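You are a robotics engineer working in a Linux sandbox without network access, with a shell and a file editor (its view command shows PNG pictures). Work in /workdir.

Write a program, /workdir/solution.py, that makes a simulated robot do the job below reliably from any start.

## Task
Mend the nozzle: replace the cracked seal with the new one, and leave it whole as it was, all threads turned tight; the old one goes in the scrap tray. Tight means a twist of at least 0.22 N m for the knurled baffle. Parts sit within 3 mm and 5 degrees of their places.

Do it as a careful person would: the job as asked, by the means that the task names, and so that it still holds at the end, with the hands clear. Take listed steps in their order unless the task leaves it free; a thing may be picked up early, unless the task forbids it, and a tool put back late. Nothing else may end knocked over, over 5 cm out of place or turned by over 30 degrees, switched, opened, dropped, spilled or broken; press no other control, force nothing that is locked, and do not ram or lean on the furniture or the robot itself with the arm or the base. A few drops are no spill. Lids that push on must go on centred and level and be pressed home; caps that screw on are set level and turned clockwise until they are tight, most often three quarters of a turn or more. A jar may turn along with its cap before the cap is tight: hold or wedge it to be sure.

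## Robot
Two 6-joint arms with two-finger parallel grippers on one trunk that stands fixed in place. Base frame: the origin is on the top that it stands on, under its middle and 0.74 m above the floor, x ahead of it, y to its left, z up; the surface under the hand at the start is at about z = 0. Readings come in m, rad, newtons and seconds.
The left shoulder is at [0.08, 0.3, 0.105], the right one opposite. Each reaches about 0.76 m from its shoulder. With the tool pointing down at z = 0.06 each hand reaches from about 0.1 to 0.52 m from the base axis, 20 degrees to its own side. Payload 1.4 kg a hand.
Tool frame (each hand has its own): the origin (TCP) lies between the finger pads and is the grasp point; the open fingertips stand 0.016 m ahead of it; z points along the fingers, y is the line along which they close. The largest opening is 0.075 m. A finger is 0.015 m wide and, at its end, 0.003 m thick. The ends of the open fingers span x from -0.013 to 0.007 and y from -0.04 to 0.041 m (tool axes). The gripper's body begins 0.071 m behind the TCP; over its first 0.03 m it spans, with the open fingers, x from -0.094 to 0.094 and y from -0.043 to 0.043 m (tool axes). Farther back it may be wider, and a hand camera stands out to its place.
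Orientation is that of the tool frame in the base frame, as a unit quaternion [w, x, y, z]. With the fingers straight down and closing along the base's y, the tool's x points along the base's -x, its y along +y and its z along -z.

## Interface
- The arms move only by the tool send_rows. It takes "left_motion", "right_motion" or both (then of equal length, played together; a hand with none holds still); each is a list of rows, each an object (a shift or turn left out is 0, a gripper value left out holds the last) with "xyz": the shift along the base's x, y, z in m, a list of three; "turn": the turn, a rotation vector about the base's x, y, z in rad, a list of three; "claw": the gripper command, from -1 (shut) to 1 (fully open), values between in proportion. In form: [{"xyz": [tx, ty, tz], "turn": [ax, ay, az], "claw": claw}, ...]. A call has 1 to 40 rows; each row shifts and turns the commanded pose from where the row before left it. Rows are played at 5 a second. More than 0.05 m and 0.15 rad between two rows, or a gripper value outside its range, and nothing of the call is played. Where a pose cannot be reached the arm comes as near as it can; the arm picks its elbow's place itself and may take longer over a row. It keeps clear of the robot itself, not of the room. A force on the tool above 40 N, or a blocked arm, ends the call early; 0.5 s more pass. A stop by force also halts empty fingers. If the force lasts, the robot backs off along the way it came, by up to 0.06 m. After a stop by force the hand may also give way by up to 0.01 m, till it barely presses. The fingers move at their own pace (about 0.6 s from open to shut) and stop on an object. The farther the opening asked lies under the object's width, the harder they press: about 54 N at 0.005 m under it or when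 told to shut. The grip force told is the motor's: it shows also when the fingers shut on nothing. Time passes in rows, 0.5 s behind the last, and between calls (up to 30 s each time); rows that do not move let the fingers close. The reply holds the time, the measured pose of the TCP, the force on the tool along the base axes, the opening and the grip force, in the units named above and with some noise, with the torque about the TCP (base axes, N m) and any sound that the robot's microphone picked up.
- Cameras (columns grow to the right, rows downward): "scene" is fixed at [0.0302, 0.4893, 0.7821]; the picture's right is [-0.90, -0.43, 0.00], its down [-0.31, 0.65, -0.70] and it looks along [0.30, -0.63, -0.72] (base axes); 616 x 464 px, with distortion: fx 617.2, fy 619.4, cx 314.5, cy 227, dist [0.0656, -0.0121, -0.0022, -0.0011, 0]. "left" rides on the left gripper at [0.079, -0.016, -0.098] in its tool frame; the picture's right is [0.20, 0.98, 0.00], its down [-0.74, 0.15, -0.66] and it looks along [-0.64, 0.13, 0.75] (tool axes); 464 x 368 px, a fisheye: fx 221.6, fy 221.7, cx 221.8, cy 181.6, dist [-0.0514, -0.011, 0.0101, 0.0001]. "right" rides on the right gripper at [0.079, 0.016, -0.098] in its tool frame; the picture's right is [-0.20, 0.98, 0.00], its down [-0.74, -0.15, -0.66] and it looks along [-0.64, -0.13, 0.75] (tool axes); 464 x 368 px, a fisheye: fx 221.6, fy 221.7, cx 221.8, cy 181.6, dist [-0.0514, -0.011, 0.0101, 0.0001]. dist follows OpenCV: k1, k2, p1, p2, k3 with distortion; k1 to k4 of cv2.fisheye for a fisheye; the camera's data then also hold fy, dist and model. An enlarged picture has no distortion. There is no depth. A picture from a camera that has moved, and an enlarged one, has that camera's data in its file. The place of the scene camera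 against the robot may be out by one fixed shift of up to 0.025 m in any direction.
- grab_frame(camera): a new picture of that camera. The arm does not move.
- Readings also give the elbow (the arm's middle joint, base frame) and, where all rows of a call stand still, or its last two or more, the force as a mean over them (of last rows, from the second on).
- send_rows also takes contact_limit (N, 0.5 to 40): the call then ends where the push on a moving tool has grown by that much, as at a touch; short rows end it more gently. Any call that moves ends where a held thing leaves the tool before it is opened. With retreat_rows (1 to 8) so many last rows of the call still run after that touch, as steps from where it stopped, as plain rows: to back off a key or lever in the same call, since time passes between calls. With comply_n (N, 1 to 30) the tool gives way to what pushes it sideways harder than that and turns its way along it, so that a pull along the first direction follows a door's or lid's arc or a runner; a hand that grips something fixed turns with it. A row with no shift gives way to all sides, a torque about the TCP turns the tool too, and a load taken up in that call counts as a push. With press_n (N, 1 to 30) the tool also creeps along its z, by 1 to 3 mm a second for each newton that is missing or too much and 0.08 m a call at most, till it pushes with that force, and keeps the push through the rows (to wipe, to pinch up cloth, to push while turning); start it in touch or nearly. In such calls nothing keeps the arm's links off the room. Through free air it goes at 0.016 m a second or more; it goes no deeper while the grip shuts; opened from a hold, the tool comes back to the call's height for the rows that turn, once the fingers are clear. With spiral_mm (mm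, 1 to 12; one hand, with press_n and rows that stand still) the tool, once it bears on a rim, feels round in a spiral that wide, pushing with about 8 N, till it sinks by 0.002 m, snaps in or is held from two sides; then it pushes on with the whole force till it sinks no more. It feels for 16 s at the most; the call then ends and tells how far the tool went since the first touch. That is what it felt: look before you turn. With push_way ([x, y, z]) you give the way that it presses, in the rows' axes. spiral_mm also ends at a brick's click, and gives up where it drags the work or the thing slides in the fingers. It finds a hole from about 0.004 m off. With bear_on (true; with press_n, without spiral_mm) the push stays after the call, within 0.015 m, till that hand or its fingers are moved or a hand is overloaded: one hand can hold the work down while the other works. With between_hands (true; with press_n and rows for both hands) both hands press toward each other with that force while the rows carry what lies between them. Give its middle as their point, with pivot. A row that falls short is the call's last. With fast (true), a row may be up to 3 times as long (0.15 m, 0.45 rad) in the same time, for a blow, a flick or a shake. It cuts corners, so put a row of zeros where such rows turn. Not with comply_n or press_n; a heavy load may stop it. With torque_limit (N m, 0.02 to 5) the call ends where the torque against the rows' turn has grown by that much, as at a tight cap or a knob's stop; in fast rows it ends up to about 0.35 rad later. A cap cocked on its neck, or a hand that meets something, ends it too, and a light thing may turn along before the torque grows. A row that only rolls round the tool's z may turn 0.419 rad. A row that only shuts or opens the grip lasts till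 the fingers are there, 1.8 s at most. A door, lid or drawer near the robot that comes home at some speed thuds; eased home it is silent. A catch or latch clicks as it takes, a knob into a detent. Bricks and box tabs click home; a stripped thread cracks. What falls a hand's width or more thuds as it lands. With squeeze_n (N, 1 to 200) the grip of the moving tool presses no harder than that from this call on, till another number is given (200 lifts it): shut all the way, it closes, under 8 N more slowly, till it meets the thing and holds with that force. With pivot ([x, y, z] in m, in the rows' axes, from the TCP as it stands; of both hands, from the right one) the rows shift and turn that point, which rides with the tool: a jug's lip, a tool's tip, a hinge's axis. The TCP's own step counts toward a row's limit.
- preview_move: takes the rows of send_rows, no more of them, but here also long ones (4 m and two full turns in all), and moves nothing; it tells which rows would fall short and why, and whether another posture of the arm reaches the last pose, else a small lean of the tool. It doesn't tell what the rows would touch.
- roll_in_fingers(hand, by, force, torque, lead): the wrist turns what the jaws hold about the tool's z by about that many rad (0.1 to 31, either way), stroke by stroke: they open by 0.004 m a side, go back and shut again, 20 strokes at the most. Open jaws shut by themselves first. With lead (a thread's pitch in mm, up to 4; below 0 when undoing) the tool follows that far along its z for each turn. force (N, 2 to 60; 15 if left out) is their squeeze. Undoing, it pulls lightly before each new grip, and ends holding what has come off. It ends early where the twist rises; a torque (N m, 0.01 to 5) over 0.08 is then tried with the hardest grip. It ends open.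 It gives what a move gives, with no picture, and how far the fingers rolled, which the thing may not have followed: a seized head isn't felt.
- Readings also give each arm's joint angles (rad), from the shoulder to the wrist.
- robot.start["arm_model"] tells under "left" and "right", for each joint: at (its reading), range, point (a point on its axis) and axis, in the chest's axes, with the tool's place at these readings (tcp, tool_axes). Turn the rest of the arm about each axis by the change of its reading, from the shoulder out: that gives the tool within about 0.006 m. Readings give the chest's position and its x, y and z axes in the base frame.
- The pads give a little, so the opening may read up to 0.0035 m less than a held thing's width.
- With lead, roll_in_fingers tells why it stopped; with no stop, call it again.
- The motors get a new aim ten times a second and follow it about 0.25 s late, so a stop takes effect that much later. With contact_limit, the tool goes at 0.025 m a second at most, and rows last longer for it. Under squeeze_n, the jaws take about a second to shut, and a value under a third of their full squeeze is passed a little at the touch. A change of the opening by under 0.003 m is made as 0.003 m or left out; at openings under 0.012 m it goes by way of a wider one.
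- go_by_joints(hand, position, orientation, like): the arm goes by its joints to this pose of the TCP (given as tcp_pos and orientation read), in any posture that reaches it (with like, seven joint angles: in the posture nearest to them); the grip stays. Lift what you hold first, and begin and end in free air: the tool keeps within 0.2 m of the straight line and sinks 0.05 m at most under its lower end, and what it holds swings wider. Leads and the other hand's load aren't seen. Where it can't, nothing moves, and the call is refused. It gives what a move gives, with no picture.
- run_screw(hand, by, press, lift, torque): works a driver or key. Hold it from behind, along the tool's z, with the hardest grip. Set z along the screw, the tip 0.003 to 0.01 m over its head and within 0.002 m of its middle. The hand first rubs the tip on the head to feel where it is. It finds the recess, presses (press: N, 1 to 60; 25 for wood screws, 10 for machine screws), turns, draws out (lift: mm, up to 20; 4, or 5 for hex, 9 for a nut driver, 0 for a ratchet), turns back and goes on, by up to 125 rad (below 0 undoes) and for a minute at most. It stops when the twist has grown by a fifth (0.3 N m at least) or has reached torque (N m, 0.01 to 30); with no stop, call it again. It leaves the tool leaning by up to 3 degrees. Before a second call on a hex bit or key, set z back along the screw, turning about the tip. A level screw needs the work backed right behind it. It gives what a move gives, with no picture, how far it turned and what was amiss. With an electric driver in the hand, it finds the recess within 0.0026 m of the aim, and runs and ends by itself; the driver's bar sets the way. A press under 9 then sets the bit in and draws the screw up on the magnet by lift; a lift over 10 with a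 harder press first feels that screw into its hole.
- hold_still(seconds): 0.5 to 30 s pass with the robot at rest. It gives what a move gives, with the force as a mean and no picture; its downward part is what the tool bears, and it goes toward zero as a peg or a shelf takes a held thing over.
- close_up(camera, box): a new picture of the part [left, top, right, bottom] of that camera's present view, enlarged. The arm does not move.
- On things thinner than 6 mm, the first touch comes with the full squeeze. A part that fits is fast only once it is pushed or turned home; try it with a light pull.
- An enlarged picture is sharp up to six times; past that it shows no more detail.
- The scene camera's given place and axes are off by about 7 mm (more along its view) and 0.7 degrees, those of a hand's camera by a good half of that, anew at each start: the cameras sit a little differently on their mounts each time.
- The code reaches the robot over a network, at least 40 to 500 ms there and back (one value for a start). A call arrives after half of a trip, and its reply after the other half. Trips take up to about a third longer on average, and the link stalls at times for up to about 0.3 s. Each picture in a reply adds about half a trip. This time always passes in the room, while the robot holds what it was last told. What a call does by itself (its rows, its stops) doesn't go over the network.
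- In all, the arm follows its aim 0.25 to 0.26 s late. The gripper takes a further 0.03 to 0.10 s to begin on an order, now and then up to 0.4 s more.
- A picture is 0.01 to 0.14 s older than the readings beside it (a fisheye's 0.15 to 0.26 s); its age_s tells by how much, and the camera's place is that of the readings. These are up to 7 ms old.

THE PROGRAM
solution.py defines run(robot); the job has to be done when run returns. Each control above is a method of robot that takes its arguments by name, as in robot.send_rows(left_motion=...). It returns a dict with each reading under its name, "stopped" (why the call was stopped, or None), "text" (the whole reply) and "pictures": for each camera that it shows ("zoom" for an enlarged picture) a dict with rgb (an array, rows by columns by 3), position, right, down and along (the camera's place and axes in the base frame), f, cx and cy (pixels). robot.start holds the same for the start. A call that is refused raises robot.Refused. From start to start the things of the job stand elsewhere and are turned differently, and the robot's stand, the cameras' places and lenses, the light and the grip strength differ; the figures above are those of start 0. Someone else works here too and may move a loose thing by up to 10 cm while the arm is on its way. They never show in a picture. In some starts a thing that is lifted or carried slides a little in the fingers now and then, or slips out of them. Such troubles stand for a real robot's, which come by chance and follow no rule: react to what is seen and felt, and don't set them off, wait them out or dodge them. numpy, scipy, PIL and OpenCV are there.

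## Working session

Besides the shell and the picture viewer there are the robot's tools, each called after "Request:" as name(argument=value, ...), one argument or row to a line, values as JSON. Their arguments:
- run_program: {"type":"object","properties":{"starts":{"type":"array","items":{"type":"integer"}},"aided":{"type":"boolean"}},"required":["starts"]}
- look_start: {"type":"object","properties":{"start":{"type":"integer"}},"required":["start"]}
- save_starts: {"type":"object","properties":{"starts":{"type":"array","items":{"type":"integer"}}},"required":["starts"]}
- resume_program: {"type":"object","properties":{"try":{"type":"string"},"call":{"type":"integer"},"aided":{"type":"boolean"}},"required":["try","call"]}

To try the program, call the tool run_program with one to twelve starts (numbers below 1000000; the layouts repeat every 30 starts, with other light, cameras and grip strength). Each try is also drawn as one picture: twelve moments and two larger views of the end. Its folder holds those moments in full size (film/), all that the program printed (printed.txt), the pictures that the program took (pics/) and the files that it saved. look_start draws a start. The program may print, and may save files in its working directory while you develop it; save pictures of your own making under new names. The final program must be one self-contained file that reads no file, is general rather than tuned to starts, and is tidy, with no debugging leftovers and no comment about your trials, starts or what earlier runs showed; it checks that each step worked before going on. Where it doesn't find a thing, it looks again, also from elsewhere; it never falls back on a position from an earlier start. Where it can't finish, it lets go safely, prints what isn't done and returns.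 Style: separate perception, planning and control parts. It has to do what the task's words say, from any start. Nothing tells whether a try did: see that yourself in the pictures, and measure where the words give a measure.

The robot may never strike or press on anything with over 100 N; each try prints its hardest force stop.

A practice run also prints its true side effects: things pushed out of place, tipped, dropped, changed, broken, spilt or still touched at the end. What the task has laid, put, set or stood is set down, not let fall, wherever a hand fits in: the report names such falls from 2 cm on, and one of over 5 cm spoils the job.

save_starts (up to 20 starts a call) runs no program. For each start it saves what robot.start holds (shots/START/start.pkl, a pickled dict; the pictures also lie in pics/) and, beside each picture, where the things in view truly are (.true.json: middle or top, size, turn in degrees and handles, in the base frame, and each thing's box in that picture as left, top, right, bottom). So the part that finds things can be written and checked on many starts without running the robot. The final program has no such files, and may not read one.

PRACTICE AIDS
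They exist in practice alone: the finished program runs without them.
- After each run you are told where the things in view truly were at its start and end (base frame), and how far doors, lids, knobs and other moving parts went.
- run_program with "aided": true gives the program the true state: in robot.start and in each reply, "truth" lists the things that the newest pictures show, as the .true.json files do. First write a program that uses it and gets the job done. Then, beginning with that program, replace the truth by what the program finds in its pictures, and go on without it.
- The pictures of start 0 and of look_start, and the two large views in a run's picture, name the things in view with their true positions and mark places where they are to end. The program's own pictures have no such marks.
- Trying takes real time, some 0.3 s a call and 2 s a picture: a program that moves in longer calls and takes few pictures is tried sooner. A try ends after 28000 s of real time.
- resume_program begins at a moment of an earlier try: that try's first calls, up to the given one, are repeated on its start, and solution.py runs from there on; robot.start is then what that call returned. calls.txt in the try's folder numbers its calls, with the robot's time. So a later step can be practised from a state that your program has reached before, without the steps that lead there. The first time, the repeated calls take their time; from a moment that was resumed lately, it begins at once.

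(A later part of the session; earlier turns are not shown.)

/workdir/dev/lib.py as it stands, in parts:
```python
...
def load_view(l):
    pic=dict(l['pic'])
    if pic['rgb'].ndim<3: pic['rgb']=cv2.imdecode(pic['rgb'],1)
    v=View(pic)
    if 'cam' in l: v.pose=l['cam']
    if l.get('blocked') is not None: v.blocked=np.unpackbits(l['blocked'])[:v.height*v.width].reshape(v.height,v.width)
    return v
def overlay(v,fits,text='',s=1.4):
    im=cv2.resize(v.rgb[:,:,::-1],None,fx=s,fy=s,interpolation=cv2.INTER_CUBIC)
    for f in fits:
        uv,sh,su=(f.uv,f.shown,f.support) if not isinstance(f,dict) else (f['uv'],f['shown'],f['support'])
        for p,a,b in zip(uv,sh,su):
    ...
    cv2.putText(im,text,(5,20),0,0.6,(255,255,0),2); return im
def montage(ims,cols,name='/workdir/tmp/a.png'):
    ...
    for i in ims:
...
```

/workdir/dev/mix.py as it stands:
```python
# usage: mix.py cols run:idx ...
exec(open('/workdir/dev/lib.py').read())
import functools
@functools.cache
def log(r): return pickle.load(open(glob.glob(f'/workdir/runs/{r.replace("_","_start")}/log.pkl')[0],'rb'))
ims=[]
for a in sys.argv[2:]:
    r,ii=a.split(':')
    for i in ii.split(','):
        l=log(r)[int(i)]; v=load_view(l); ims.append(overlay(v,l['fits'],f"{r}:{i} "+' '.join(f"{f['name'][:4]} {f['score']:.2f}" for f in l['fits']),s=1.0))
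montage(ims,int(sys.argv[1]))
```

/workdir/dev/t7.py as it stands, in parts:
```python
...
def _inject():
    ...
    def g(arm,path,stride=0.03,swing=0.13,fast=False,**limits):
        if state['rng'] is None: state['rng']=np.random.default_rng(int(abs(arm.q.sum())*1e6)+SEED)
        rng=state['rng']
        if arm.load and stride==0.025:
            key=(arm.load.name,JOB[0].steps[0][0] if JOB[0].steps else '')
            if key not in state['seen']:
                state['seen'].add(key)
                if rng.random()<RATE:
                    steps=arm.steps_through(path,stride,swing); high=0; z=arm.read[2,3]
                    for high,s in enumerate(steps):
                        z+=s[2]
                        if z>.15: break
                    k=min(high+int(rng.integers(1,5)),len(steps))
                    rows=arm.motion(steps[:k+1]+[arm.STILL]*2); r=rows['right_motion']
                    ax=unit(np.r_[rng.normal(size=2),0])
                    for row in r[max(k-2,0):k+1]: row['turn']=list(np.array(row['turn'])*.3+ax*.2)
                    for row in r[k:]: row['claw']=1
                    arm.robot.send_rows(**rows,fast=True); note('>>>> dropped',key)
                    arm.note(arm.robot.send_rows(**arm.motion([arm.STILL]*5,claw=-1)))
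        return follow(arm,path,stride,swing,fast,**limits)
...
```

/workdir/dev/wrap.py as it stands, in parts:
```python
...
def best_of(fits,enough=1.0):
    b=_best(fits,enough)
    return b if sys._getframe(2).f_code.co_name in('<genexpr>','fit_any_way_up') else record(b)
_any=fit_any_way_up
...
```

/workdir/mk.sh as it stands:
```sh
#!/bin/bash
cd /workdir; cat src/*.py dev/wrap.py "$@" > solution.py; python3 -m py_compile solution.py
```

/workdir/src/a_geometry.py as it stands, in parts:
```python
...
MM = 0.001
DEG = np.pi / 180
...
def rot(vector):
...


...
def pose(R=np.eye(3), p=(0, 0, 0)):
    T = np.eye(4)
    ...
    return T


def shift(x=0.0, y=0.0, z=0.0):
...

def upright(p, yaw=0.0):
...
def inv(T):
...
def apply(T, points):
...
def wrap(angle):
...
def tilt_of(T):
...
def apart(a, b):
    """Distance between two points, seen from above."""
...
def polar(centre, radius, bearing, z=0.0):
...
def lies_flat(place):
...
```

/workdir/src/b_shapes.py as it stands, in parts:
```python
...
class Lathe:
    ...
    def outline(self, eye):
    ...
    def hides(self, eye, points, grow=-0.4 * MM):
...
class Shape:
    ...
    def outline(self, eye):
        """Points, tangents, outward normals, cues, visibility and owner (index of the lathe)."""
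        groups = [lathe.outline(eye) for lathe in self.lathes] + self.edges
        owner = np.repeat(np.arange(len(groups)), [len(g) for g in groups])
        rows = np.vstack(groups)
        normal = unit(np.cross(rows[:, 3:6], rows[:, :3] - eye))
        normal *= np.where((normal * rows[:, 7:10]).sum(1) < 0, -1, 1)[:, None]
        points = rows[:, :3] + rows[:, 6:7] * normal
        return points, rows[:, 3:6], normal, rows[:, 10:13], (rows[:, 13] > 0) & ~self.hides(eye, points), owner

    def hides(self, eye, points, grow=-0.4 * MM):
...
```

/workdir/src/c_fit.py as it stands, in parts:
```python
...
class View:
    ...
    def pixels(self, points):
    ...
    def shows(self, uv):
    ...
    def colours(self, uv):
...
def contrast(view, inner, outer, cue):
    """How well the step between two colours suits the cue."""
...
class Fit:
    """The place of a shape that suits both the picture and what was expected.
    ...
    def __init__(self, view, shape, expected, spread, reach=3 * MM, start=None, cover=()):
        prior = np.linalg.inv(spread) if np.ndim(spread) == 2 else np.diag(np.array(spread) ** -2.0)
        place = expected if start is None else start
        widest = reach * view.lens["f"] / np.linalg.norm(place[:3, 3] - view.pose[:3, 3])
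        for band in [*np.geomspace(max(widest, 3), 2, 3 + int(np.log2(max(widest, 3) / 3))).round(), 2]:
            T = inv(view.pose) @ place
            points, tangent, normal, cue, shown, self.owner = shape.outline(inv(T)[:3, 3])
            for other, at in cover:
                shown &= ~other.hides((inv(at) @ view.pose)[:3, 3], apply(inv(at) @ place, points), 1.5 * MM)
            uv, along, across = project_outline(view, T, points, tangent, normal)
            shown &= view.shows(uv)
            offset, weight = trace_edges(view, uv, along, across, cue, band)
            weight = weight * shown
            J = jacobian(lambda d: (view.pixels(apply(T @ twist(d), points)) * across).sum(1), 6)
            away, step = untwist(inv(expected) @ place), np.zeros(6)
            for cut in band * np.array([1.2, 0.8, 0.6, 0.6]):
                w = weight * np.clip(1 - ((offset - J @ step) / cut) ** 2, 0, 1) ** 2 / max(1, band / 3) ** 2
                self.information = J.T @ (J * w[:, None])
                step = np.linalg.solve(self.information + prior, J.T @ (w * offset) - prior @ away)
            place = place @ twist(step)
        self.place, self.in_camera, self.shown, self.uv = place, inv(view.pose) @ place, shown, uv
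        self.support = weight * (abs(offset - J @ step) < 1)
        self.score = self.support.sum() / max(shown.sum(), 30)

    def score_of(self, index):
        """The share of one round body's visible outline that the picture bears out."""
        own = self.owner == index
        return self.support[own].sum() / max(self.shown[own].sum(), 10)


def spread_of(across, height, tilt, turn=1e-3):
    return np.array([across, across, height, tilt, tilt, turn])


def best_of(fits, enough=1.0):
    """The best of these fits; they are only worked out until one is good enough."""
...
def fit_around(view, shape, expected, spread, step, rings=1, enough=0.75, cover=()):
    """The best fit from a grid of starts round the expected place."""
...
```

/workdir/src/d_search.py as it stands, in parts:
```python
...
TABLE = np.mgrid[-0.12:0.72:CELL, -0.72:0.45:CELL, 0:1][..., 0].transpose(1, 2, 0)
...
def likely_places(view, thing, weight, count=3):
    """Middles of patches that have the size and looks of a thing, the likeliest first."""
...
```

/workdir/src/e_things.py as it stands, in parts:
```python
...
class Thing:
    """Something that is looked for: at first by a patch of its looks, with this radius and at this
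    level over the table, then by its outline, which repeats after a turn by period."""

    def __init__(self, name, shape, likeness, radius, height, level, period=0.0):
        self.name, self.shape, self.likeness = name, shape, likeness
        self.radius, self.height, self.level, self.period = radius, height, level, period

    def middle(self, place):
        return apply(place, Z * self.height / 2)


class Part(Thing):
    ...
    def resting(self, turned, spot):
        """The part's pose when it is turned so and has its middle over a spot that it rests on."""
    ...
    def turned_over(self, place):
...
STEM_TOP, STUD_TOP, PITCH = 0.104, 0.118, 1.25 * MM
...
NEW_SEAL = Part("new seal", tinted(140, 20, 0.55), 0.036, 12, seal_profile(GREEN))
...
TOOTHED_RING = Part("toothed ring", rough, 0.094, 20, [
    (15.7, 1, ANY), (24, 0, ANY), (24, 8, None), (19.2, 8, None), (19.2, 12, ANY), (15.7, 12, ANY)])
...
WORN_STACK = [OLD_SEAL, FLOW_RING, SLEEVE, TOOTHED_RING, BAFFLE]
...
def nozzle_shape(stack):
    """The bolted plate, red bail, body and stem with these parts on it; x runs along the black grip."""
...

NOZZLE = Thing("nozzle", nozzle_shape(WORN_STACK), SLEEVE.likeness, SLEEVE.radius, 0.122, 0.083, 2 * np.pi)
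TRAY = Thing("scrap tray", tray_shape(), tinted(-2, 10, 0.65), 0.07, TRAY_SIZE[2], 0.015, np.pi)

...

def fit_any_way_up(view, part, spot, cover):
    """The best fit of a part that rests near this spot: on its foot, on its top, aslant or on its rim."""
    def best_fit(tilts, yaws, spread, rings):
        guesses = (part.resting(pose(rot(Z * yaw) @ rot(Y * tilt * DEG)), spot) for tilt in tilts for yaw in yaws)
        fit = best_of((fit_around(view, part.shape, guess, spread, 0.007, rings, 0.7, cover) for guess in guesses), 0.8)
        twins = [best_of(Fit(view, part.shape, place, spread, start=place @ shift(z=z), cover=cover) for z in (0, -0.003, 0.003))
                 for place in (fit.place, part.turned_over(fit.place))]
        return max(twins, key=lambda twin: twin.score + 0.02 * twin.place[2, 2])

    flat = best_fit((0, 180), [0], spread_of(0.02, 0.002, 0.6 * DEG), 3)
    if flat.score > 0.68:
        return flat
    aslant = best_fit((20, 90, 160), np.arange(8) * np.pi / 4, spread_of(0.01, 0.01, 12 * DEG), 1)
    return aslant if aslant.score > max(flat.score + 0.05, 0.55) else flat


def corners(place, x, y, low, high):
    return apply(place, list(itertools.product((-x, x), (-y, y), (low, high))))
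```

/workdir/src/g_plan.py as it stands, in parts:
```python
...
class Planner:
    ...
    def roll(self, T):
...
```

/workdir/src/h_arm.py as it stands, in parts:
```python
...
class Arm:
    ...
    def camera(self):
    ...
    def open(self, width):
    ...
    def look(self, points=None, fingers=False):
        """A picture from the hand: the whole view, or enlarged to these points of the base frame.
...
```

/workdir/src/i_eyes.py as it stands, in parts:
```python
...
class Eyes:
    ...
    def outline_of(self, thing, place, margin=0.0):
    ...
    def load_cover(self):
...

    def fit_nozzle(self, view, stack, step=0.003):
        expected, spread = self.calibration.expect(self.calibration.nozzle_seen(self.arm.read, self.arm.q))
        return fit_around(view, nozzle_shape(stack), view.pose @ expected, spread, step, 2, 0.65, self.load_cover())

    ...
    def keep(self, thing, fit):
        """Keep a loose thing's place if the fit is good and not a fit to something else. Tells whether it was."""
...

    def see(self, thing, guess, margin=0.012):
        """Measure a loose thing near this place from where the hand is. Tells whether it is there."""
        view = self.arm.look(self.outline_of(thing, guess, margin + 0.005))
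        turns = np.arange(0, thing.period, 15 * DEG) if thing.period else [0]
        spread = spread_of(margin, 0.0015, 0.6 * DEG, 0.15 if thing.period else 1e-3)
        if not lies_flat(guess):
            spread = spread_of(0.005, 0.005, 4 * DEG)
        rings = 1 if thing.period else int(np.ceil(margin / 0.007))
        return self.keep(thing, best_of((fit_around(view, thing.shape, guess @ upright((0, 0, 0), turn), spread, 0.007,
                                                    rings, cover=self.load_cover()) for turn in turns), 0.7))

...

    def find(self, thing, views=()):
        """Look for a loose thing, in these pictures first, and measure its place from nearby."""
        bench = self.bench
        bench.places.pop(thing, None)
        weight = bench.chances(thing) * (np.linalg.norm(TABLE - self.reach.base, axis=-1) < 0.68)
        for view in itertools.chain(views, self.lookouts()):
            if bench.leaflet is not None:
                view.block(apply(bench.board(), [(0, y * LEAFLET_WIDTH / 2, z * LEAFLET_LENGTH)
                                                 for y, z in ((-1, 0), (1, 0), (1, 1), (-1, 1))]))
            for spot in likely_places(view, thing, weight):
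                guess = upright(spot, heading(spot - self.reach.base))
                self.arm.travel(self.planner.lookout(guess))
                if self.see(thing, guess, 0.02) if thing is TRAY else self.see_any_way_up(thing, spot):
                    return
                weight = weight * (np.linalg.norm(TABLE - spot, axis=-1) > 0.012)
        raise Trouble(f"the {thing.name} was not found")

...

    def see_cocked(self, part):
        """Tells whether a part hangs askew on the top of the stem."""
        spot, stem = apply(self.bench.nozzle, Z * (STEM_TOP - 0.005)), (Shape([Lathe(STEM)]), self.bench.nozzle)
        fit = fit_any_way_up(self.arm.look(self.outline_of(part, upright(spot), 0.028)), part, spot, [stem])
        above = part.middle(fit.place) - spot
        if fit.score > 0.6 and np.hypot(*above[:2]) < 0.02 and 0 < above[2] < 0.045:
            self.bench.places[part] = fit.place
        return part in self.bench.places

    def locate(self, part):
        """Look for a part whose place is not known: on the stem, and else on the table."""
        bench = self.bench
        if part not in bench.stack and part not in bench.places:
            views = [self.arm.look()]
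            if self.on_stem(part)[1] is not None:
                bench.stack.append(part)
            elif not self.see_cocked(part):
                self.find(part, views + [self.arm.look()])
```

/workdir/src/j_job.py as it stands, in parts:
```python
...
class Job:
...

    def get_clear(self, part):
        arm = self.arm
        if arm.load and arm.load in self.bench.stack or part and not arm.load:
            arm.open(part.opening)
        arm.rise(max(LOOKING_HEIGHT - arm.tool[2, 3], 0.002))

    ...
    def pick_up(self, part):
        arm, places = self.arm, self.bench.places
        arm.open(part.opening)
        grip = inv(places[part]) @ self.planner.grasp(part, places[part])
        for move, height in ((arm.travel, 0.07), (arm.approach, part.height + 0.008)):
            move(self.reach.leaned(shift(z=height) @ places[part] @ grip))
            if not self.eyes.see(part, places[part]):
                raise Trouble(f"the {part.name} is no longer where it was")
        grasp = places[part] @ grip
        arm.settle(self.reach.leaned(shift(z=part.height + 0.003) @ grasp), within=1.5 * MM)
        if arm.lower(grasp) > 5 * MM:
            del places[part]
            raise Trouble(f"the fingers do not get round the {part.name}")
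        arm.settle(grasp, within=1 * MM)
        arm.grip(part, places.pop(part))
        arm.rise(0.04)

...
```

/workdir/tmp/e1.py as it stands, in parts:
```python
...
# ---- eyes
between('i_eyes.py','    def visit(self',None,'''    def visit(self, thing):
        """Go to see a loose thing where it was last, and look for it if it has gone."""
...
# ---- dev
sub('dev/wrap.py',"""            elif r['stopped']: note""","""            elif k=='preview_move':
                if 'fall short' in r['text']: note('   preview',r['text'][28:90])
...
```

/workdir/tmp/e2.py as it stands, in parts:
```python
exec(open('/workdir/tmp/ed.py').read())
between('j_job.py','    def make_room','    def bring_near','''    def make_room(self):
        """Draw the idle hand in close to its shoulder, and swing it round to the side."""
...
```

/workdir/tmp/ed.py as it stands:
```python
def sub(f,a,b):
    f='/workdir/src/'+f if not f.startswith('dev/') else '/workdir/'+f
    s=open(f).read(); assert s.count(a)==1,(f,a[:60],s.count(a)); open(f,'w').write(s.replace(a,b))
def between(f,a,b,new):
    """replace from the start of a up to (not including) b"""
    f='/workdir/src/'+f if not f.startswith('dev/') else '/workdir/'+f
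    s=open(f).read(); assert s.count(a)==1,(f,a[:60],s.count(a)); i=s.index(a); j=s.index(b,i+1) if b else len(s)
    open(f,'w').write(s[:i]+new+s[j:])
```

View /workdir/tmp/a.png

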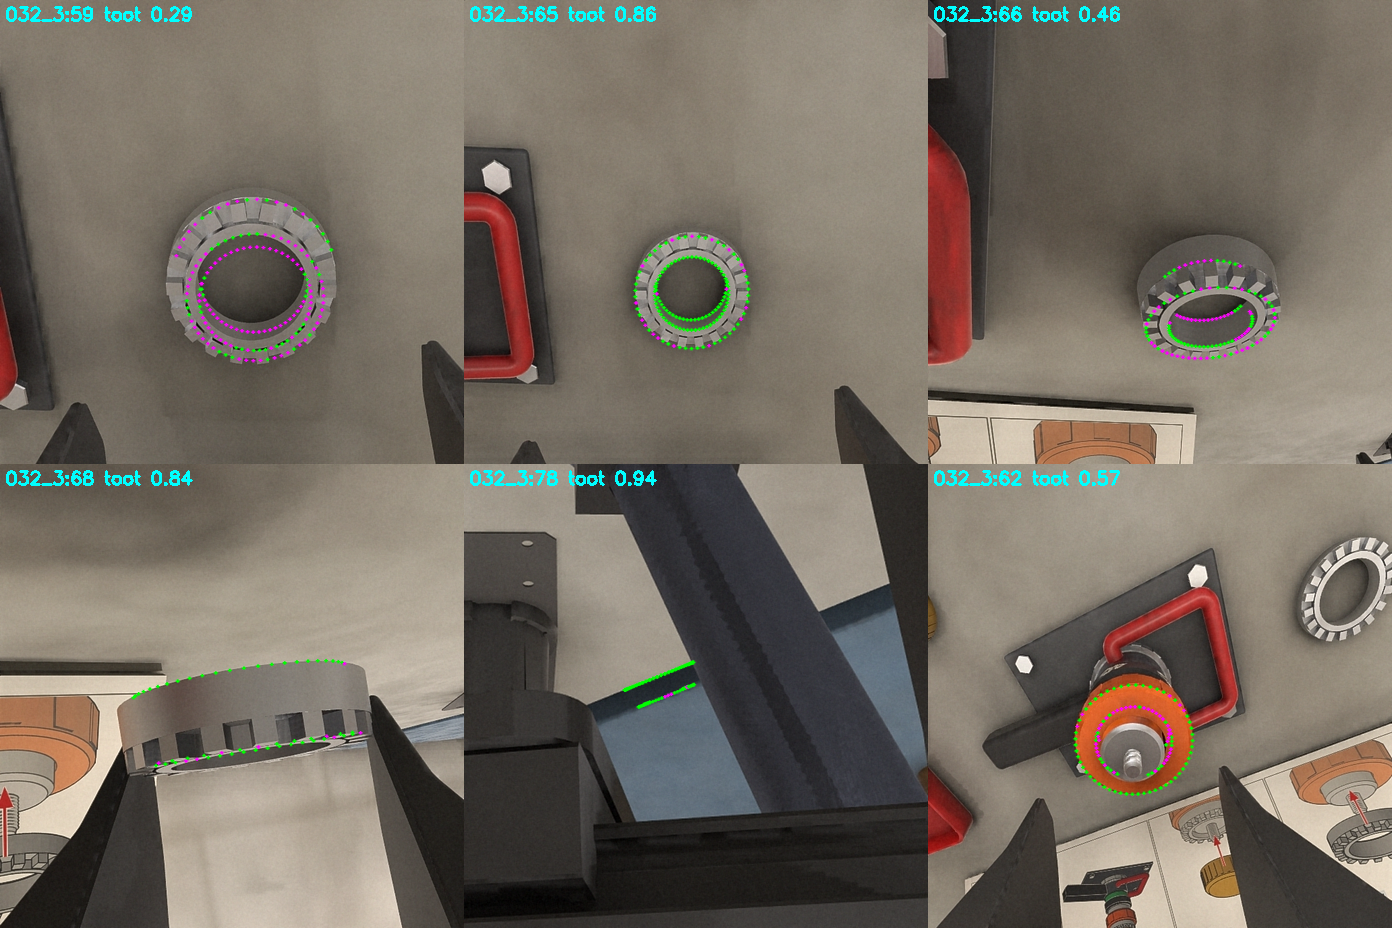

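```bash
cd /workdir && cat > tmp/e.py <<'EOF'
exec(open('/workdir/tmp/ed.py').read())
between('c_fit.py','''
    def score_of(self''','def spread_of','''        self.evidence = 2 * self.support.sum() - shown.sum()


''')
sub('c_fit.py','points, tangent, normal, cue, shown, self.owner = shape','points, tangent, normal, cue, shown = shape')
sub('b_shapes.py','''        """Points, tangents, outward normals, cues, visibility and owner (index of the lathe)."""
        groups = [lathe.outline(eye) for lathe in self.lathes] + self.edges
        owner = np.repeat(np.arange(len(groups)), [len(g) for g in groups])
        rows = np.vstack(groups)
''','''        """Points, tangents, outward normals, cues and visibility."""
        rows = np.vstack([lathe.outline(eye) for lathe in self.lathes] + self.edges)
''')
sub('b_shapes.py',' & ~self.hides(eye, points), owner',' & ~self.hides(eye, points)')
s=open('/workdir/src/c_fit.py').read().rstrip('\n')+'''


def likely_shifts(view, shape, place, span, count):
    """Level shifts of a place, up to span each way, at which the picture best bears out the outline."""
    points, _, normal, cue, shown = shape.outline((inv(place) @ view.pose)[:3, 3])
    shifts = np.mgrid[-span:span:MM, -span:span:MM, 0:1].reshape(3, -1).T
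    inner, outer = (view.pixels(apply(inv(view.pose), apply(place, points + side * normal)[shown] + shifts[:, None]))
                    for side in (-0.75 * MM, 0.75 * MM))
    merit = np.clip(contrast(view, view.colours(inner), view.colours(outer), cue[shown]), 0, 0.25)
    merit = (merit * view.shows(outer)).sum(1)
    for _ in range(count):
        best = shifts[merit.argmax()]
        merit[np.linalg.norm(shifts - best, axis=1) < 2.5 * MM] = 0
        yield shift(*best) @ place


'''
open('/workdir/src/c_fit.py','w').write(s)
between('e_things.py','def fit_any_way_up','def corners(','''def attitudes(*tilts):
    return [pose(rot(Z * yaw) @ rot(Y * tilt * DEG))
            for tilt in tilts for yaw in np.arange(8 if tilt % 180 else 1) * np.pi / 4]


def fit_part(view, part, guess, span, cover=()):
    """The best fit of a part that lies much as guessed, but up to span away."""
    spread = spread_of(span, 0.002, 0.6 * DEG) if lies_flat(guess) else spread_of(0.008, 0.008, 10 * DEG)
    starts = likely_shifts(view, part.shape, guess, span, 4 if lies_flat(guess) else 2)
    return best_of((Fit(view, part.shape, guess, spread, 2 * MM, start, cover) for start in starts), 0.8)


def fit_any_way_up(view, part, guesses, span, cover):
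    """The best fit of a part from guesses at how it lies. Lying flat and on its foot is thought likelier."""
    def merit(fit):
        return fit.evidence + 12 * lies_flat(fit.place) + 3 * fit.place[2, 2]

    best = None
    for count, guess in enumerate(guesses):
        best = max([fit_part(view, part, guess, span, cover)] + [best] * (count > 0), key=merit)
        if count > 0 and best.score > 0.75 and lies_flat(best.place):
            break
    return max(best, fit_part(view, part, part.turned_over(best.place), 3 * MM, cover), key=merit)


''')
EOF
python3 tmp/e.py && cat > tmp/aw.py <<'EOF'
exec(open('/workdir/dev/lib.py').read())
parts={p.name:p for p in WORN_STACK+[NEW_SEAL]}; rng=np.random.default_rng(0); cnt={}; res={}
for d in sorted(sum((glob.glob(f'/workdir/runs/{r}_*/log.pkl') for r in sys.argv[1].split(',')),[]))[::-1]:
    for l in pickle.load(open(d,'rb')):
        for f in l['fits'][-1:]:
            p=parts.get(f['name']); t=l['truth'].get(f['name'])
            if not p or not t or l['load'] or t['foot_top_z'][0]>.012 or 'stem' in l['tag'] or 'cock' in l['tag'] or apart(f['place'][:3,3],t['centre'])>.025: continue
            key=(p.name,round(t['tilt']/30)); cnt[key]=cnt.get(key,0)+1
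            if cnt[key]>(60 if p is TOOTHED_RING else 20): continue
            v=load_view(l); t0=time.process_time(); spot=np.r_[np.array(t['centre'][:2])+rng.normal(0,.005,2),t['foot_top_z'][0]]
            g=fit_any_way_up(v,p,[p.resting(a,spot) for a in attitudes(0,180,20,90,160)],.022,())
            e=((p.middle(g.place)-t['centre'])*1000).round()
            res.setdefault(key,[]).append((g.score,g.evidence,time.process_time()-t0))
            if abs(tilt_of(g.place)/DEG-t['tilt'])>6 or g.score<.55 or abs(e).max()>9: print(d[14:-8],l['n'],p.name,'true tilt',t['tilt'],'got %.0f score %.2f ev %.0f'%(tilt_of(g.place)/DEG,g.score,g.evidence),e,'old %.2f'%f['score'])
for k,r in sorted(res.items()): print(k,len(r),'min',np.min(r,0),'med',np.median(r,0))
EOF
timeout 570 python3 tmp/aw.py 020,025,026,028,029,031,032
```

```text
032_start9 32 pattern sleeve true tilt 0 got 1 score 0.94 ev 130 [-5.  0. 11.] old 0.96
032_start9 57 pattern sleeve true tilt 0 got 1 score 0.95 ev 134 [-3. -1. 10.] old 0.96
032_start9 76 toothed ring true tilt 0 got 2 score 0.86 ev 118 [-4.  1. 14.] old 0.86
032_start9 77 toothed ring true tilt 0 got 1 score 0.88 ev 124 [-1. -0. 10.] old 0.88
032_start9 78 toothed ring true tilt 0 got 179 score 0.51 ev 2 [-2. -0.  2.] old 0.86
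032_start5 16 knurled baffle true tilt 0 got 0 score 0.55 ev 15 [-3. -1.  1.] old 0.55
032_start3 65 toothed ring true tilt 0 got 180 score 0.85 ev 100 [-3. -1.  1.] old 0.86
031_start11 63 pattern sleeve true tilt 180 got 0 score 0.44 ev -17 [-2. 13.  4.] old 0.80
029_start11 36 toothed ring true tilt 0 got 180 score 0.76 ev 75 [ 1.  2. -2.] old 0.57
029_start11 37 toothed ring true tilt 0 got 180 score 0.77 ev 76 [ 2.  5. -1.] old 0.64
028_start9 21 new seal true tilt 180 got 178 score 0.86 ev 64 [-3.  4. 10.] old 0.87
028_start9 22 new seal true tilt 180 got 21 score 0.38 ev -17 [-3.  6.  8.] old 0.77
('cracked seal', 0) 20 min [  0.843 157.596   0.643] med [  0.907 186.337   0.79 ]
('flow ring', 0) 20 min [ 0.655 46.385  0.643] med [ 0.77  81.426  0.79 ]
('knurled baffle', 0) 20 min [ 0.549 14.597  0.52 ] med [ 0.742 71.749  5.555]
('knurled baffle', 6) 20 min [ 0.685 45.919  0.421] med [ 0.768 67.351  2.577]
('new seal', 0) 20 min [ 0.777 83.063  0.531] med [  0.855 106.634   0.632]
('new seal', 6) 20 min [  0.38  -16.865   0.472] med [ 0.856 81.699  0.57 ]
('pattern sleeve', 0) 20 min [  0.852 113.952   0.687] med [  0.945 131.839   0.82 ]
('pattern sleeve', 6) 6 min [  0.444 -16.876   0.595] med [ 0.826 93.82   3.327]
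('toothed ring', 0) 60 min [0.509 2.457 0.462] med [  0.81  100.144   0.652]
('toothed ring', 6) 15 min [ 0.608 24.258  0.489] med [ 0.836 92.14   0.569]
```

```bash
cd /workdir && cat > tmp/tt.py <<'EOF'
exec(open('/workdir/dev/lib.py').read())
res={}
for d in sorted(sum((glob.glob(f'/workdir/runs/{r}_*/log.pkl') for r in sys.argv[1].split(',')),[]))[::-1]:
    for l in pickle.load(open(d,'rb')):
        for f in l['fits'][-1:]:
            t=l['truth'].get(f['name'])
            if f['name']!='toothed ring' or not t or l['load'] or t['foot_top_z'][0]>.012 or f['score']<.55 or 'stem' in l['tag'] or 'cock' in l['tag'] or apart(f['place'][:3,3],t['centre'])>.025: continue
            v=load_view(l); place=f['place']; eye=(inv(place)@v.pose)[:3,3]
            circle=[polar((0,0),.0215,a,.011 if eye[2]>0 else 0) for a in np.arange(0,360,2)*DEG]
            grey=v.colours(v.pixels(apply(inv(v.pose)@place,circle))[None]).mean(-1)[0]
            F=abs(np.fft.rfft(grey))/grey.sum()
            res.setdefault(round(t['tilt']/30),[]).append((np.linalg.norm(F[14:60]),np.median(abs(grey-np.roll(grey,3)))/grey.mean(),14+F[14:].argmax()))
for k,r in res.items():
    r=np.array(r); print(k,len(r),np.percentile(r[:,0],[0,10,50,100]),np.percentile(r[:,1],[0,10,50,100]),np.bincount(r[:,2].astype(int)).argmax())
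EOF
python3 tmp/tt.py 020,025,026,028,029,031,032
```

```text
0 74 [0.033 0.038 0.055 0.106] [0.034 0.043 0.063 0.156] 18
6 14 [0.002 0.002 0.004 0.005] [0.005 0.006 0.011 0.022] 14
```

```bash
cd /workdir && cat > tmp/e.py <<'EOF'
exec(open('/workdir/tmp/ed.py').read())
sub('c_fit.py','''    """Level shifts of a place, up to span each way, at which the picture best bears out the outline."""''',
'''    """Shifts of a place, up to span sideways and half of that in height, at which the picture best bears
    out the outline."""''')
sub('c_fit.py','''    shifts = np.mgrid[-span:span:MM, -span:span:MM, 0:1].reshape(3, -1).T
''','''    levels = round(span / 0.012)
    shifts = np.mgrid[-span:span:MM, -span:span:MM, -levels:levels + 1].reshape(3, -1).T * [1, 1, 0.006]
''')
sub('c_fit.py','merit[np.linalg.norm(shifts - best, axis=1) < 2.5 * MM] = 0','merit[np.linalg.norm(shifts - best, axis=1) < 3 * MM] = 0')
between('e_things.py','def fit_part','def corners(','''def fit_part(view, part, guess, span, cover=()):
    """The best fit of a part that lies much as guessed, but up to span away."""
    spread = spread_of(span, 0.003, 0.6 * DEG) if lies_flat(guess) else spread_of(0.008, 0.008, 10 * DEG)
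    starts = likely_shifts(view, part.shape, guess, span, 5 if lies_flat(guess) else 2)
    return best_of((Fit(view, part.shape, guess, spread, 2 * MM, start, cover) for start in starts), 0.8)


def teeth_agree(view, place):
    """Whether the face of the toothed ring that the camera sees is rippled or plain, as this place has it."""
    from_top = (inv(place) @ view.pose)[2, 3] > 0
    circle = [polar((0, 0), 0.0215, turn, 0.011 * from_top) for turn in np.arange(0, 360, 2) * DEG]
    grey = view.colours(view.pixels(apply(inv(view.pose) @ place, circle)))[:, 1]
    return from_top == (np.linalg.norm(np.fft.rfft(grey)[14:60]) > 0.015 * grey.sum())


def fit_any_way_up(view, part, guesses, span, cover):
    """The best fit of a part from guesses at how it lies. Lying flat and on its foot is thought likelier."""
    def merit(fit):
        return fit.evidence + 12 * lies_flat(fit.place) + 3 * fit.place[2, 2]

    fits = []
    for guess in guesses:
        fits.append(fit_part(view, part, guess, span if lies_flat(guess) else 0.7 * span, cover))
        best = max(fits, key=merit)
        if len(fits) > 1 and best.score > 0.7 and lies_flat(best.place):
            break
    twins = best, fit_part(view, part, part.turned_over(best.place), 4 * MM, cover)
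    return max(twins, key=lambda fit: merit(fit) + 60 * (part is TOOTHED_RING and teeth_agree(view, fit.place)))


''')
between('i_eyes.py','    def see(self','    def find(','''    def see(self, thing, guess, span=0.012):
        """Measure a loose thing near this place from where the hand is. Tells whether it is there."""
        view, cover = self.arm.look(self.outline_of(thing, guess, span + 0.005)), self.load_cover()
        if thing is TRAY:
            guesses = (guess @ upright((0, 0, 0), turn) for turn in np.arange(0, 180, 15) * DEG)
            spread = spread_of(span, 0.0015, 0.6 * DEG, 0.15)
            return self.keep(thing, best_of((fit_around(view, thing.shape, g, spread, 0.007, cover=cover) for g in guesses), 0.7))
        return self.keep(thing, fit_part(view, thing, guess, span, cover))

    def see_any_way_up(self, part, spot):
        """Tells whether a part rests near this spot; how it lies is measured too."""
        patches = likely_places(self.arm.look(), part, np.linalg.norm(TABLE - spot, axis=-1) < 0.03, 1)
        if not patches or apart(patches[0], self.arm.camera[:3, 3]) > 0.3:
            return False
        view = self.arm.look(self.outline_of(part, upright(patches[0]), 0.025))
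        guesses = (part.resting(attitude, patches[0]) for attitude in attitudes(0, 180, 20, 90, 160))
        return self.keep(part, fit_any_way_up(view, part, guesses, 0.022, self.nozzle_cover()))

''')
between('i_eyes.py','    def see_cocked','    def locate','''    def see_cocked(self, part):
        """Tells whether a part hangs askew on the top of the stem."""
        top = apply(self.bench.nozzle, Z * STEM_TOP)
        view = self.arm.look(self.outline_of(part, upright(top), 0.025))
        guesses = (pose(attitude[:3, :3], top + Z * height) @ shift(z=-part.height / 2)
                   for attitude in attitudes(15, 35, 145, 165) for height in (0, part.height))
        fit = fit_any_way_up(view, part, guesses, 0.014, self.nozzle_cover())
        if fit.score > 0.6 and fit.evidence > 35 and np.linalg.norm(part.middle(fit.place) - top - Z * 0.01) < 0.025:
            self.bench.places[part] = fit.place
        return part in self.bench.places

''')
sub('i_eyes.py','''    def fit_nozzle(''','''    def nozzle_cover(self):
        return [(nozzle_shape(self.bench.stack), self.bench.nozzle)]

    def fit_nozzle(''')
sub('e_things.py','''    level over the table, then by its outline, which repeats after a turn by period."""

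    def __init__(self, name, shape, likeness, radius, height, level, period=0.0):
        self.name, self.shape, self.likeness = name, shape, likeness
        self.radius, self.height, self.level, self.period = radius, height, level, period
''','''    level over the table, then by its outline."""

    def __init__(self, name, shape, likeness, radius, height, level):
        self.name, self.shape, self.likeness = name, shape, likeness
        self.radius, self.height, self.level = radius, height, level
''')
sub('e_things.py','0.122, 0.083, 2 * np.pi)','0.122, 0.083)')
sub('e_things.py','TRAY_SIZE[2], 0.015, np.pi)','TRAY_SIZE[2], 0.015)')
sub('dev/wrap.py',"in('<genexpr>','fit_any_way_up')","in('<genexpr>','fit_any_way_up')")
EOF
python3 tmp/e.py && timeout 570 python3 tmp/aw.py 020,025,026,028,029,031,032
```

```text
(no output)
```

```bash
cd /workdir && awk '/dropped .*cracked/{f=1} f' runs/032_start25/dev.txt | grep -v "preview" | cut -c1-165 | head -14
```

```text
[217  427.9] >>>> dropped ('cracked seal', 'put the cracked seal in the scrap tray')
[218  433.9] !! scrap the cracked seal is not between the fingers gap 0.0
[218  433.9] == get_clear cracked seal
[220  436.1] == scrap cracked seal
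[223  441.3]    fit #53 scrap tray 0.99 [ 486.2 -298.2   -0.5] tilt[0.8 0.7] yaw 134 T1 true[ 488. -297.    0.] yaw -45.0 tilt 0
[226  446.5]    fit #55 nozzle 0.51 [ 317.7 -128.8   -0.4] tilt[-0.1 -0. ] yaw -46 T0 
[226  446.5]    fit #55 cracked seal 0.34 [ 317.1 -129.    35.6] tilt[-0.1  0.1] yaw -46 T0 true[ 318. -135.   82.] yaw -45.0 tilt 39
[227  446.5]    fit #56 cracked seal 0.32 [ 310.1 -139.3  113.3] tilt[ 0.2 -0.2] yaw -180 T180 true[ 318. -135.   82.] yaw -45.0 tilt 39
[228  446.5] == find cracked seal
[232  465.3]    fit #59 cracked seal 0.62 [ 341.7 -117.    20.5] tilt[13.5 10.1] yaw -135 T163 true[ 318. -135.   82.] yaw -45.0 tilt 39
[232  465.3] == pick_up cracked seal
[234  481.0]    plan 168 cpu 0.2 [ 343.4 -115.3   23.1] tilt[11.2 13.9] yaw 43
[236  483.2]    fit #60 cracked seal 0.24 [ 337.5 -124.6   25.9] tilt[14.6 10.4] yaw -135 T162 true[ 318. -135.   82.] yaw -45.0 tilt 39
[236  483.2] !! pick_up the cracked seal is no longer where it was gap 0.0628
```

```bash
cd /workdir && cat > tmp/e.py <<'EOF'
exec(open('/workdir/tmp/ed.py').read())
sub('c_fit.py','''    levels = round(span / 0.012)
''','''    used, levels = np.flatnonzero(shown)[::3], round(span / 0.012)
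''')
sub('c_fit.py','points + side * normal)[shown] + shifts','points + side * normal)[used] + shifts')
sub('c_fit.py','view.colours(outer), cue[shown])','view.colours(outer), cue[used])')
EOF
python3 tmp/e.py && (timeout 560 python3 -u tmp/aw.py 020,025,026,028,029,031,032 > tmp/aw.txt 2>&1 &) ; python3 dev/mix.py 3 032_25:55,56,59; sleep 420; cat tmp/aw.txt
```

```text
032_start9 32 pattern sleeve true tilt 0 got 1 score 0.95 ev 134 [-5.  0. 11.] old 0.96
032_start9 57 pattern sleeve true tilt 0 got 1 score 0.97 ev 138 [-3. -1. 10.] old 0.96
032_start9 76 toothed ring true tilt 0 got 1 score 0.86 ev 116 [-4.  1. 14.] old 0.86
032_start9 77 toothed ring true tilt 0 got 1 score 0.88 ev 125 [-1. -0. 10.] old 0.88
032_start9 78 toothed ring true tilt 0 got 1 score 0.87 ev 120 [-3.  1. 11.] old 0.86
031_start11 63 pattern sleeve true tilt 180 got 179 score 0.81 ev 88 [-1. 12.  5.] old 0.80
028_start9 21 new seal true tilt 180 got 178 score 0.87 ev 66 [-3.  4. 10.] old 0.87
028_start9 22 new seal true tilt 180 got 2 score 0.68 ev 43 [-6. -3. 10.] old 0.77
028_start14 40 knurled baffle true tilt 180 got 20 score 0.57 ev 16 [-7.  0.  1.] old 0.69
028_start14 57 toothed ring true tilt 180 got 179 score 0.42 ev -18 [12. 21.  0.] old 0.61
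('cracked seal', 0) 20 min [  0.843 157.637   1.036] med [  0.907 186.401   1.192]
('flow ring', 0) 20 min [ 0.654 46.295  0.83 ] med [ 0.773 82.336  1.035]
('knurled baffle', 0) 20 min [ 0.552 15.499  0.775] med [ 0.741 71.255  1.207]
('knurled baffle', 6) 20 min [ 0.568 15.771  0.847] med [ 0.754 63.561  1.195]
('new seal', 0) 20 min [ 0.778 83.256  0.707] med [  0.855 105.901   0.899]
('new seal', 6) 20 min [ 0.678 40.869  0.655] med [ 0.858 82.172  0.904]
('pattern sleeve', 0) 20 min [  0.858 115.97    0.944] med [  0.943 130.993   1.083]
('pattern sleeve', 6) 6 min [ 0.67  76.268  0.777] med [ 0.838 98.384  0.841]
('toothed ring', 0) 60 min [ 0.622 40.392  0.668] med [  0.81  101.057   0.994]
('toothed ring', 6) 15 min [  0.422 -17.551   0.67 ] med [ 0.85  93.319  0.831]
```

View /workdir/tmp/a.png

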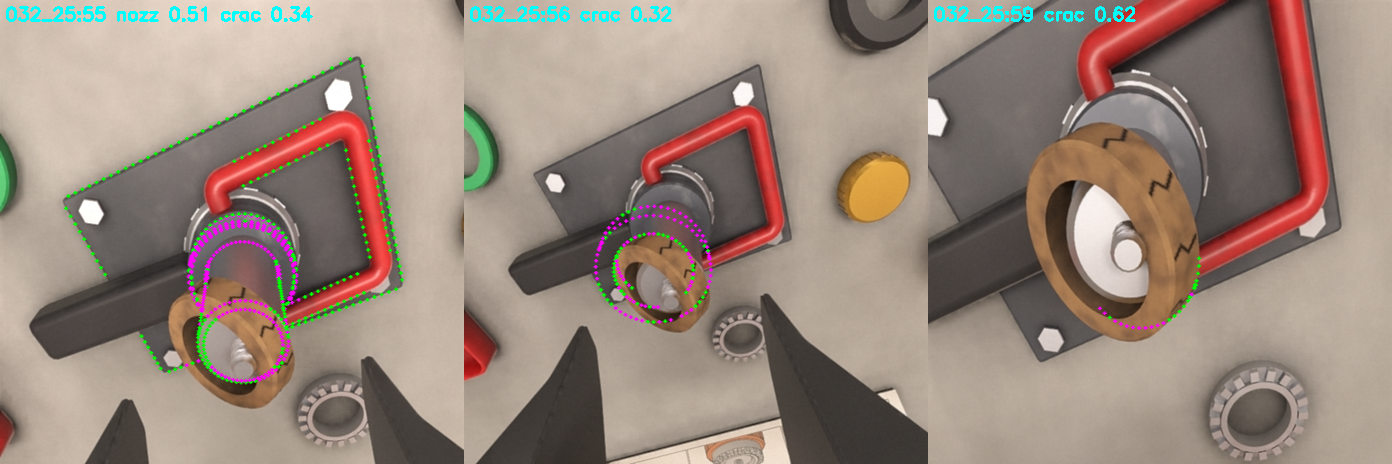

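```bash
cd /workdir && cat > tmp/e.py <<'EOF'
exec(open('/workdir/tmp/ed.py').read())
sub('i_eyes.py','''        return self.keep(part, fit_any_way_up(view, part, guesses, 0.022, self.nozzle_cover()))''',
'''        fit = fit_any_way_up(view, part, guesses, 0.022, self.nozzle_cover())
        return fit.evidence > (10 if lies_flat(fit.place) else 25) and self.keep(part, fit)''')
EOF
python3 tmp/e.py; cat > tmp/ck.py <<'EOF'
exec(open('/workdir/dev/lib.py').read())
parts={p.name:p for p in WORN_STACK+[NEW_SEAL]}; ims=[]; seen=set()
for d in sorted(glob.glob('/workdir/runs/03[12]_*/log.pkl')):
    L=pickle.load(open(d,'rb'))
    for l in L:
        if 'see_cocked' in l['tag']:
            p=parts[l['fits'][-1]['name']]; noz=L[l['n']-1]['fits'][0]['place']
            if (d,p) in seen: continue
            seen.add((d,p))
            stack=[q for q in WORN_STACK if q.name in l['truth'] and abs(l['truth'][q.name]['foot_top_z'][0]-q.seat)<.003 and q is not p]
            v=load_view(l); top=apply(noz,Z*STEM_TOP); t0=time.time()
            guesses=(pose(a[:3,:3],top+Z*h)@shift(z=-p.height/2) for a in attitudes(15,35,145,165) for h in (0,p.height))
            f=fit_any_way_up(v,p,guesses,.014,[(nozzle_shape(stack),noz)]); t=l['truth'].get(p.name)
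            print(d[14:-8],l['n'],p.name,'score %.2f ev %.0f tilt %.0f'%(f.score,f.evidence,tilt_of(f.place)/DEG),((p.middle(f.place)-top)*1000).round(),t and (t['centre'],t['tilt']),'%.0fs'%(time.time()-t0),flush=True)
            if f.evidence>15: ims.append(overlay(v,[f],f'{f.score:.2f}',1))
if ims: montage(ims,3)
EOF
timeout 500 python3 tmp/ck.py
```

```text
031_start11 53 pattern sleeve score 0.28 ev -56 tilt 15 [ -8.  -6. -11.] ([0.095, 0.129, 0.016], 180) 8s
031_start25 27 pattern sleeve score 0.21 ev -73 tilt 11 [-3. -6. -9.] ([0.118, -0.268, 0.016], 180) 7s
032_start1 66 knurled baffle score 0.57 ev 9 tilt 153 [-5. -4. -0.] ([0.244, 0.003, 0.008], 0) 6s
032_start2 57 toothed ring score 0.52 ev 4 tilt 179 [-11.  -7.   8.] ([0.158, -0.084, 0.006], 0) 6s
032_start2 72 knurled baffle score 0.57 ev 17 tilt 6 [-2. -3.  1.] ([0.238, 0.038, 0.008], 0) 6s
032_start25 19 knurled baffle score 0.50 ev 0 tilt 23 [-1.  0. -3.] ([0.201, -0.178, 0.008], 180) 6s
032_start25 41 flow ring score 0.29 ev -35 tilt 31 [-9. -5. -7.] ([0.213, -0.224, 0.008], 0) 6s
032_start25 56 cracked seal score 0.81 ev 108 tilt 39 [ 3. -4. -3.] ([0.318, -0.135, 0.101], 39) 6s
032_start3 62 toothed ring score 0.56 ev 14 tilt 179 [-10.  -4.   7.] ([0.22, -0.036, 0.006], 0) 6s
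032_start5 26 pattern sleeve score 0.32 ev -43 tilt 16 [ -7.  -5. -12.] ([0.471, 0.502, 0.014], 20) 9s
032_start9 17 new seal score 0.72 ev 23 tilt 12 [-4. -3.  5.] ([0.164, -0.002, 0.006], 0) 6s
032_start9 67 toothed ring score 0.54 ev 7 tilt 26 [-7. -3. -5.] ([0.38, -0.078, 0.006], 180) 7s
```

```bash
cd /workdir && cat > tmp/e.py <<'EOF'
exec(open('/workdir/tmp/ed.py').read())
sub('j_job.py','''            del places[part]
''','')
sub('j_job.py','''    def get_clear(self, part):
        arm = self.arm
''','''    def get_clear(self, part):
        """Raise the hand from the work. A loose part that it does not hold has to be looked for anew."""
        arm = self.arm
        self.bench.places.pop(part, None)
''')
sub('dev/t7.py',"steps[:k+1]+[arm.STILL]*2","steps[:k+1]+[arm.STILL]*5")
EOF
python3 tmp/e.py; cat > dev/res.py <<'EOF'
# usage: res.py run  -> troubles per start
import sys,glob,re
for d in sorted(glob.glob(f'/workdir/runs/{sys.argv[1]}_*')):
    L=open(d+'/dev.txt').read().split('\n'); want=False; out=[]; prev=''
    for l in L:
        if '>>>>' in l or '!!' in l:
            if l[13:60]!=prev: out.append(l[:120])
            prev=l[13:60]; want=True
        elif want and ('== pick_up' in l or '== take_off' in l): out.append('    '+re.sub(r'tilt\[.*?\] yaw \S+ ','',last[16:170])); want=False
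        if ' fit ' in l: last=l
    if out: print('##',d.split('/')[-1]); print('\n'.join(out))
EOF
./mk.sh
```

```text
(no output)
```

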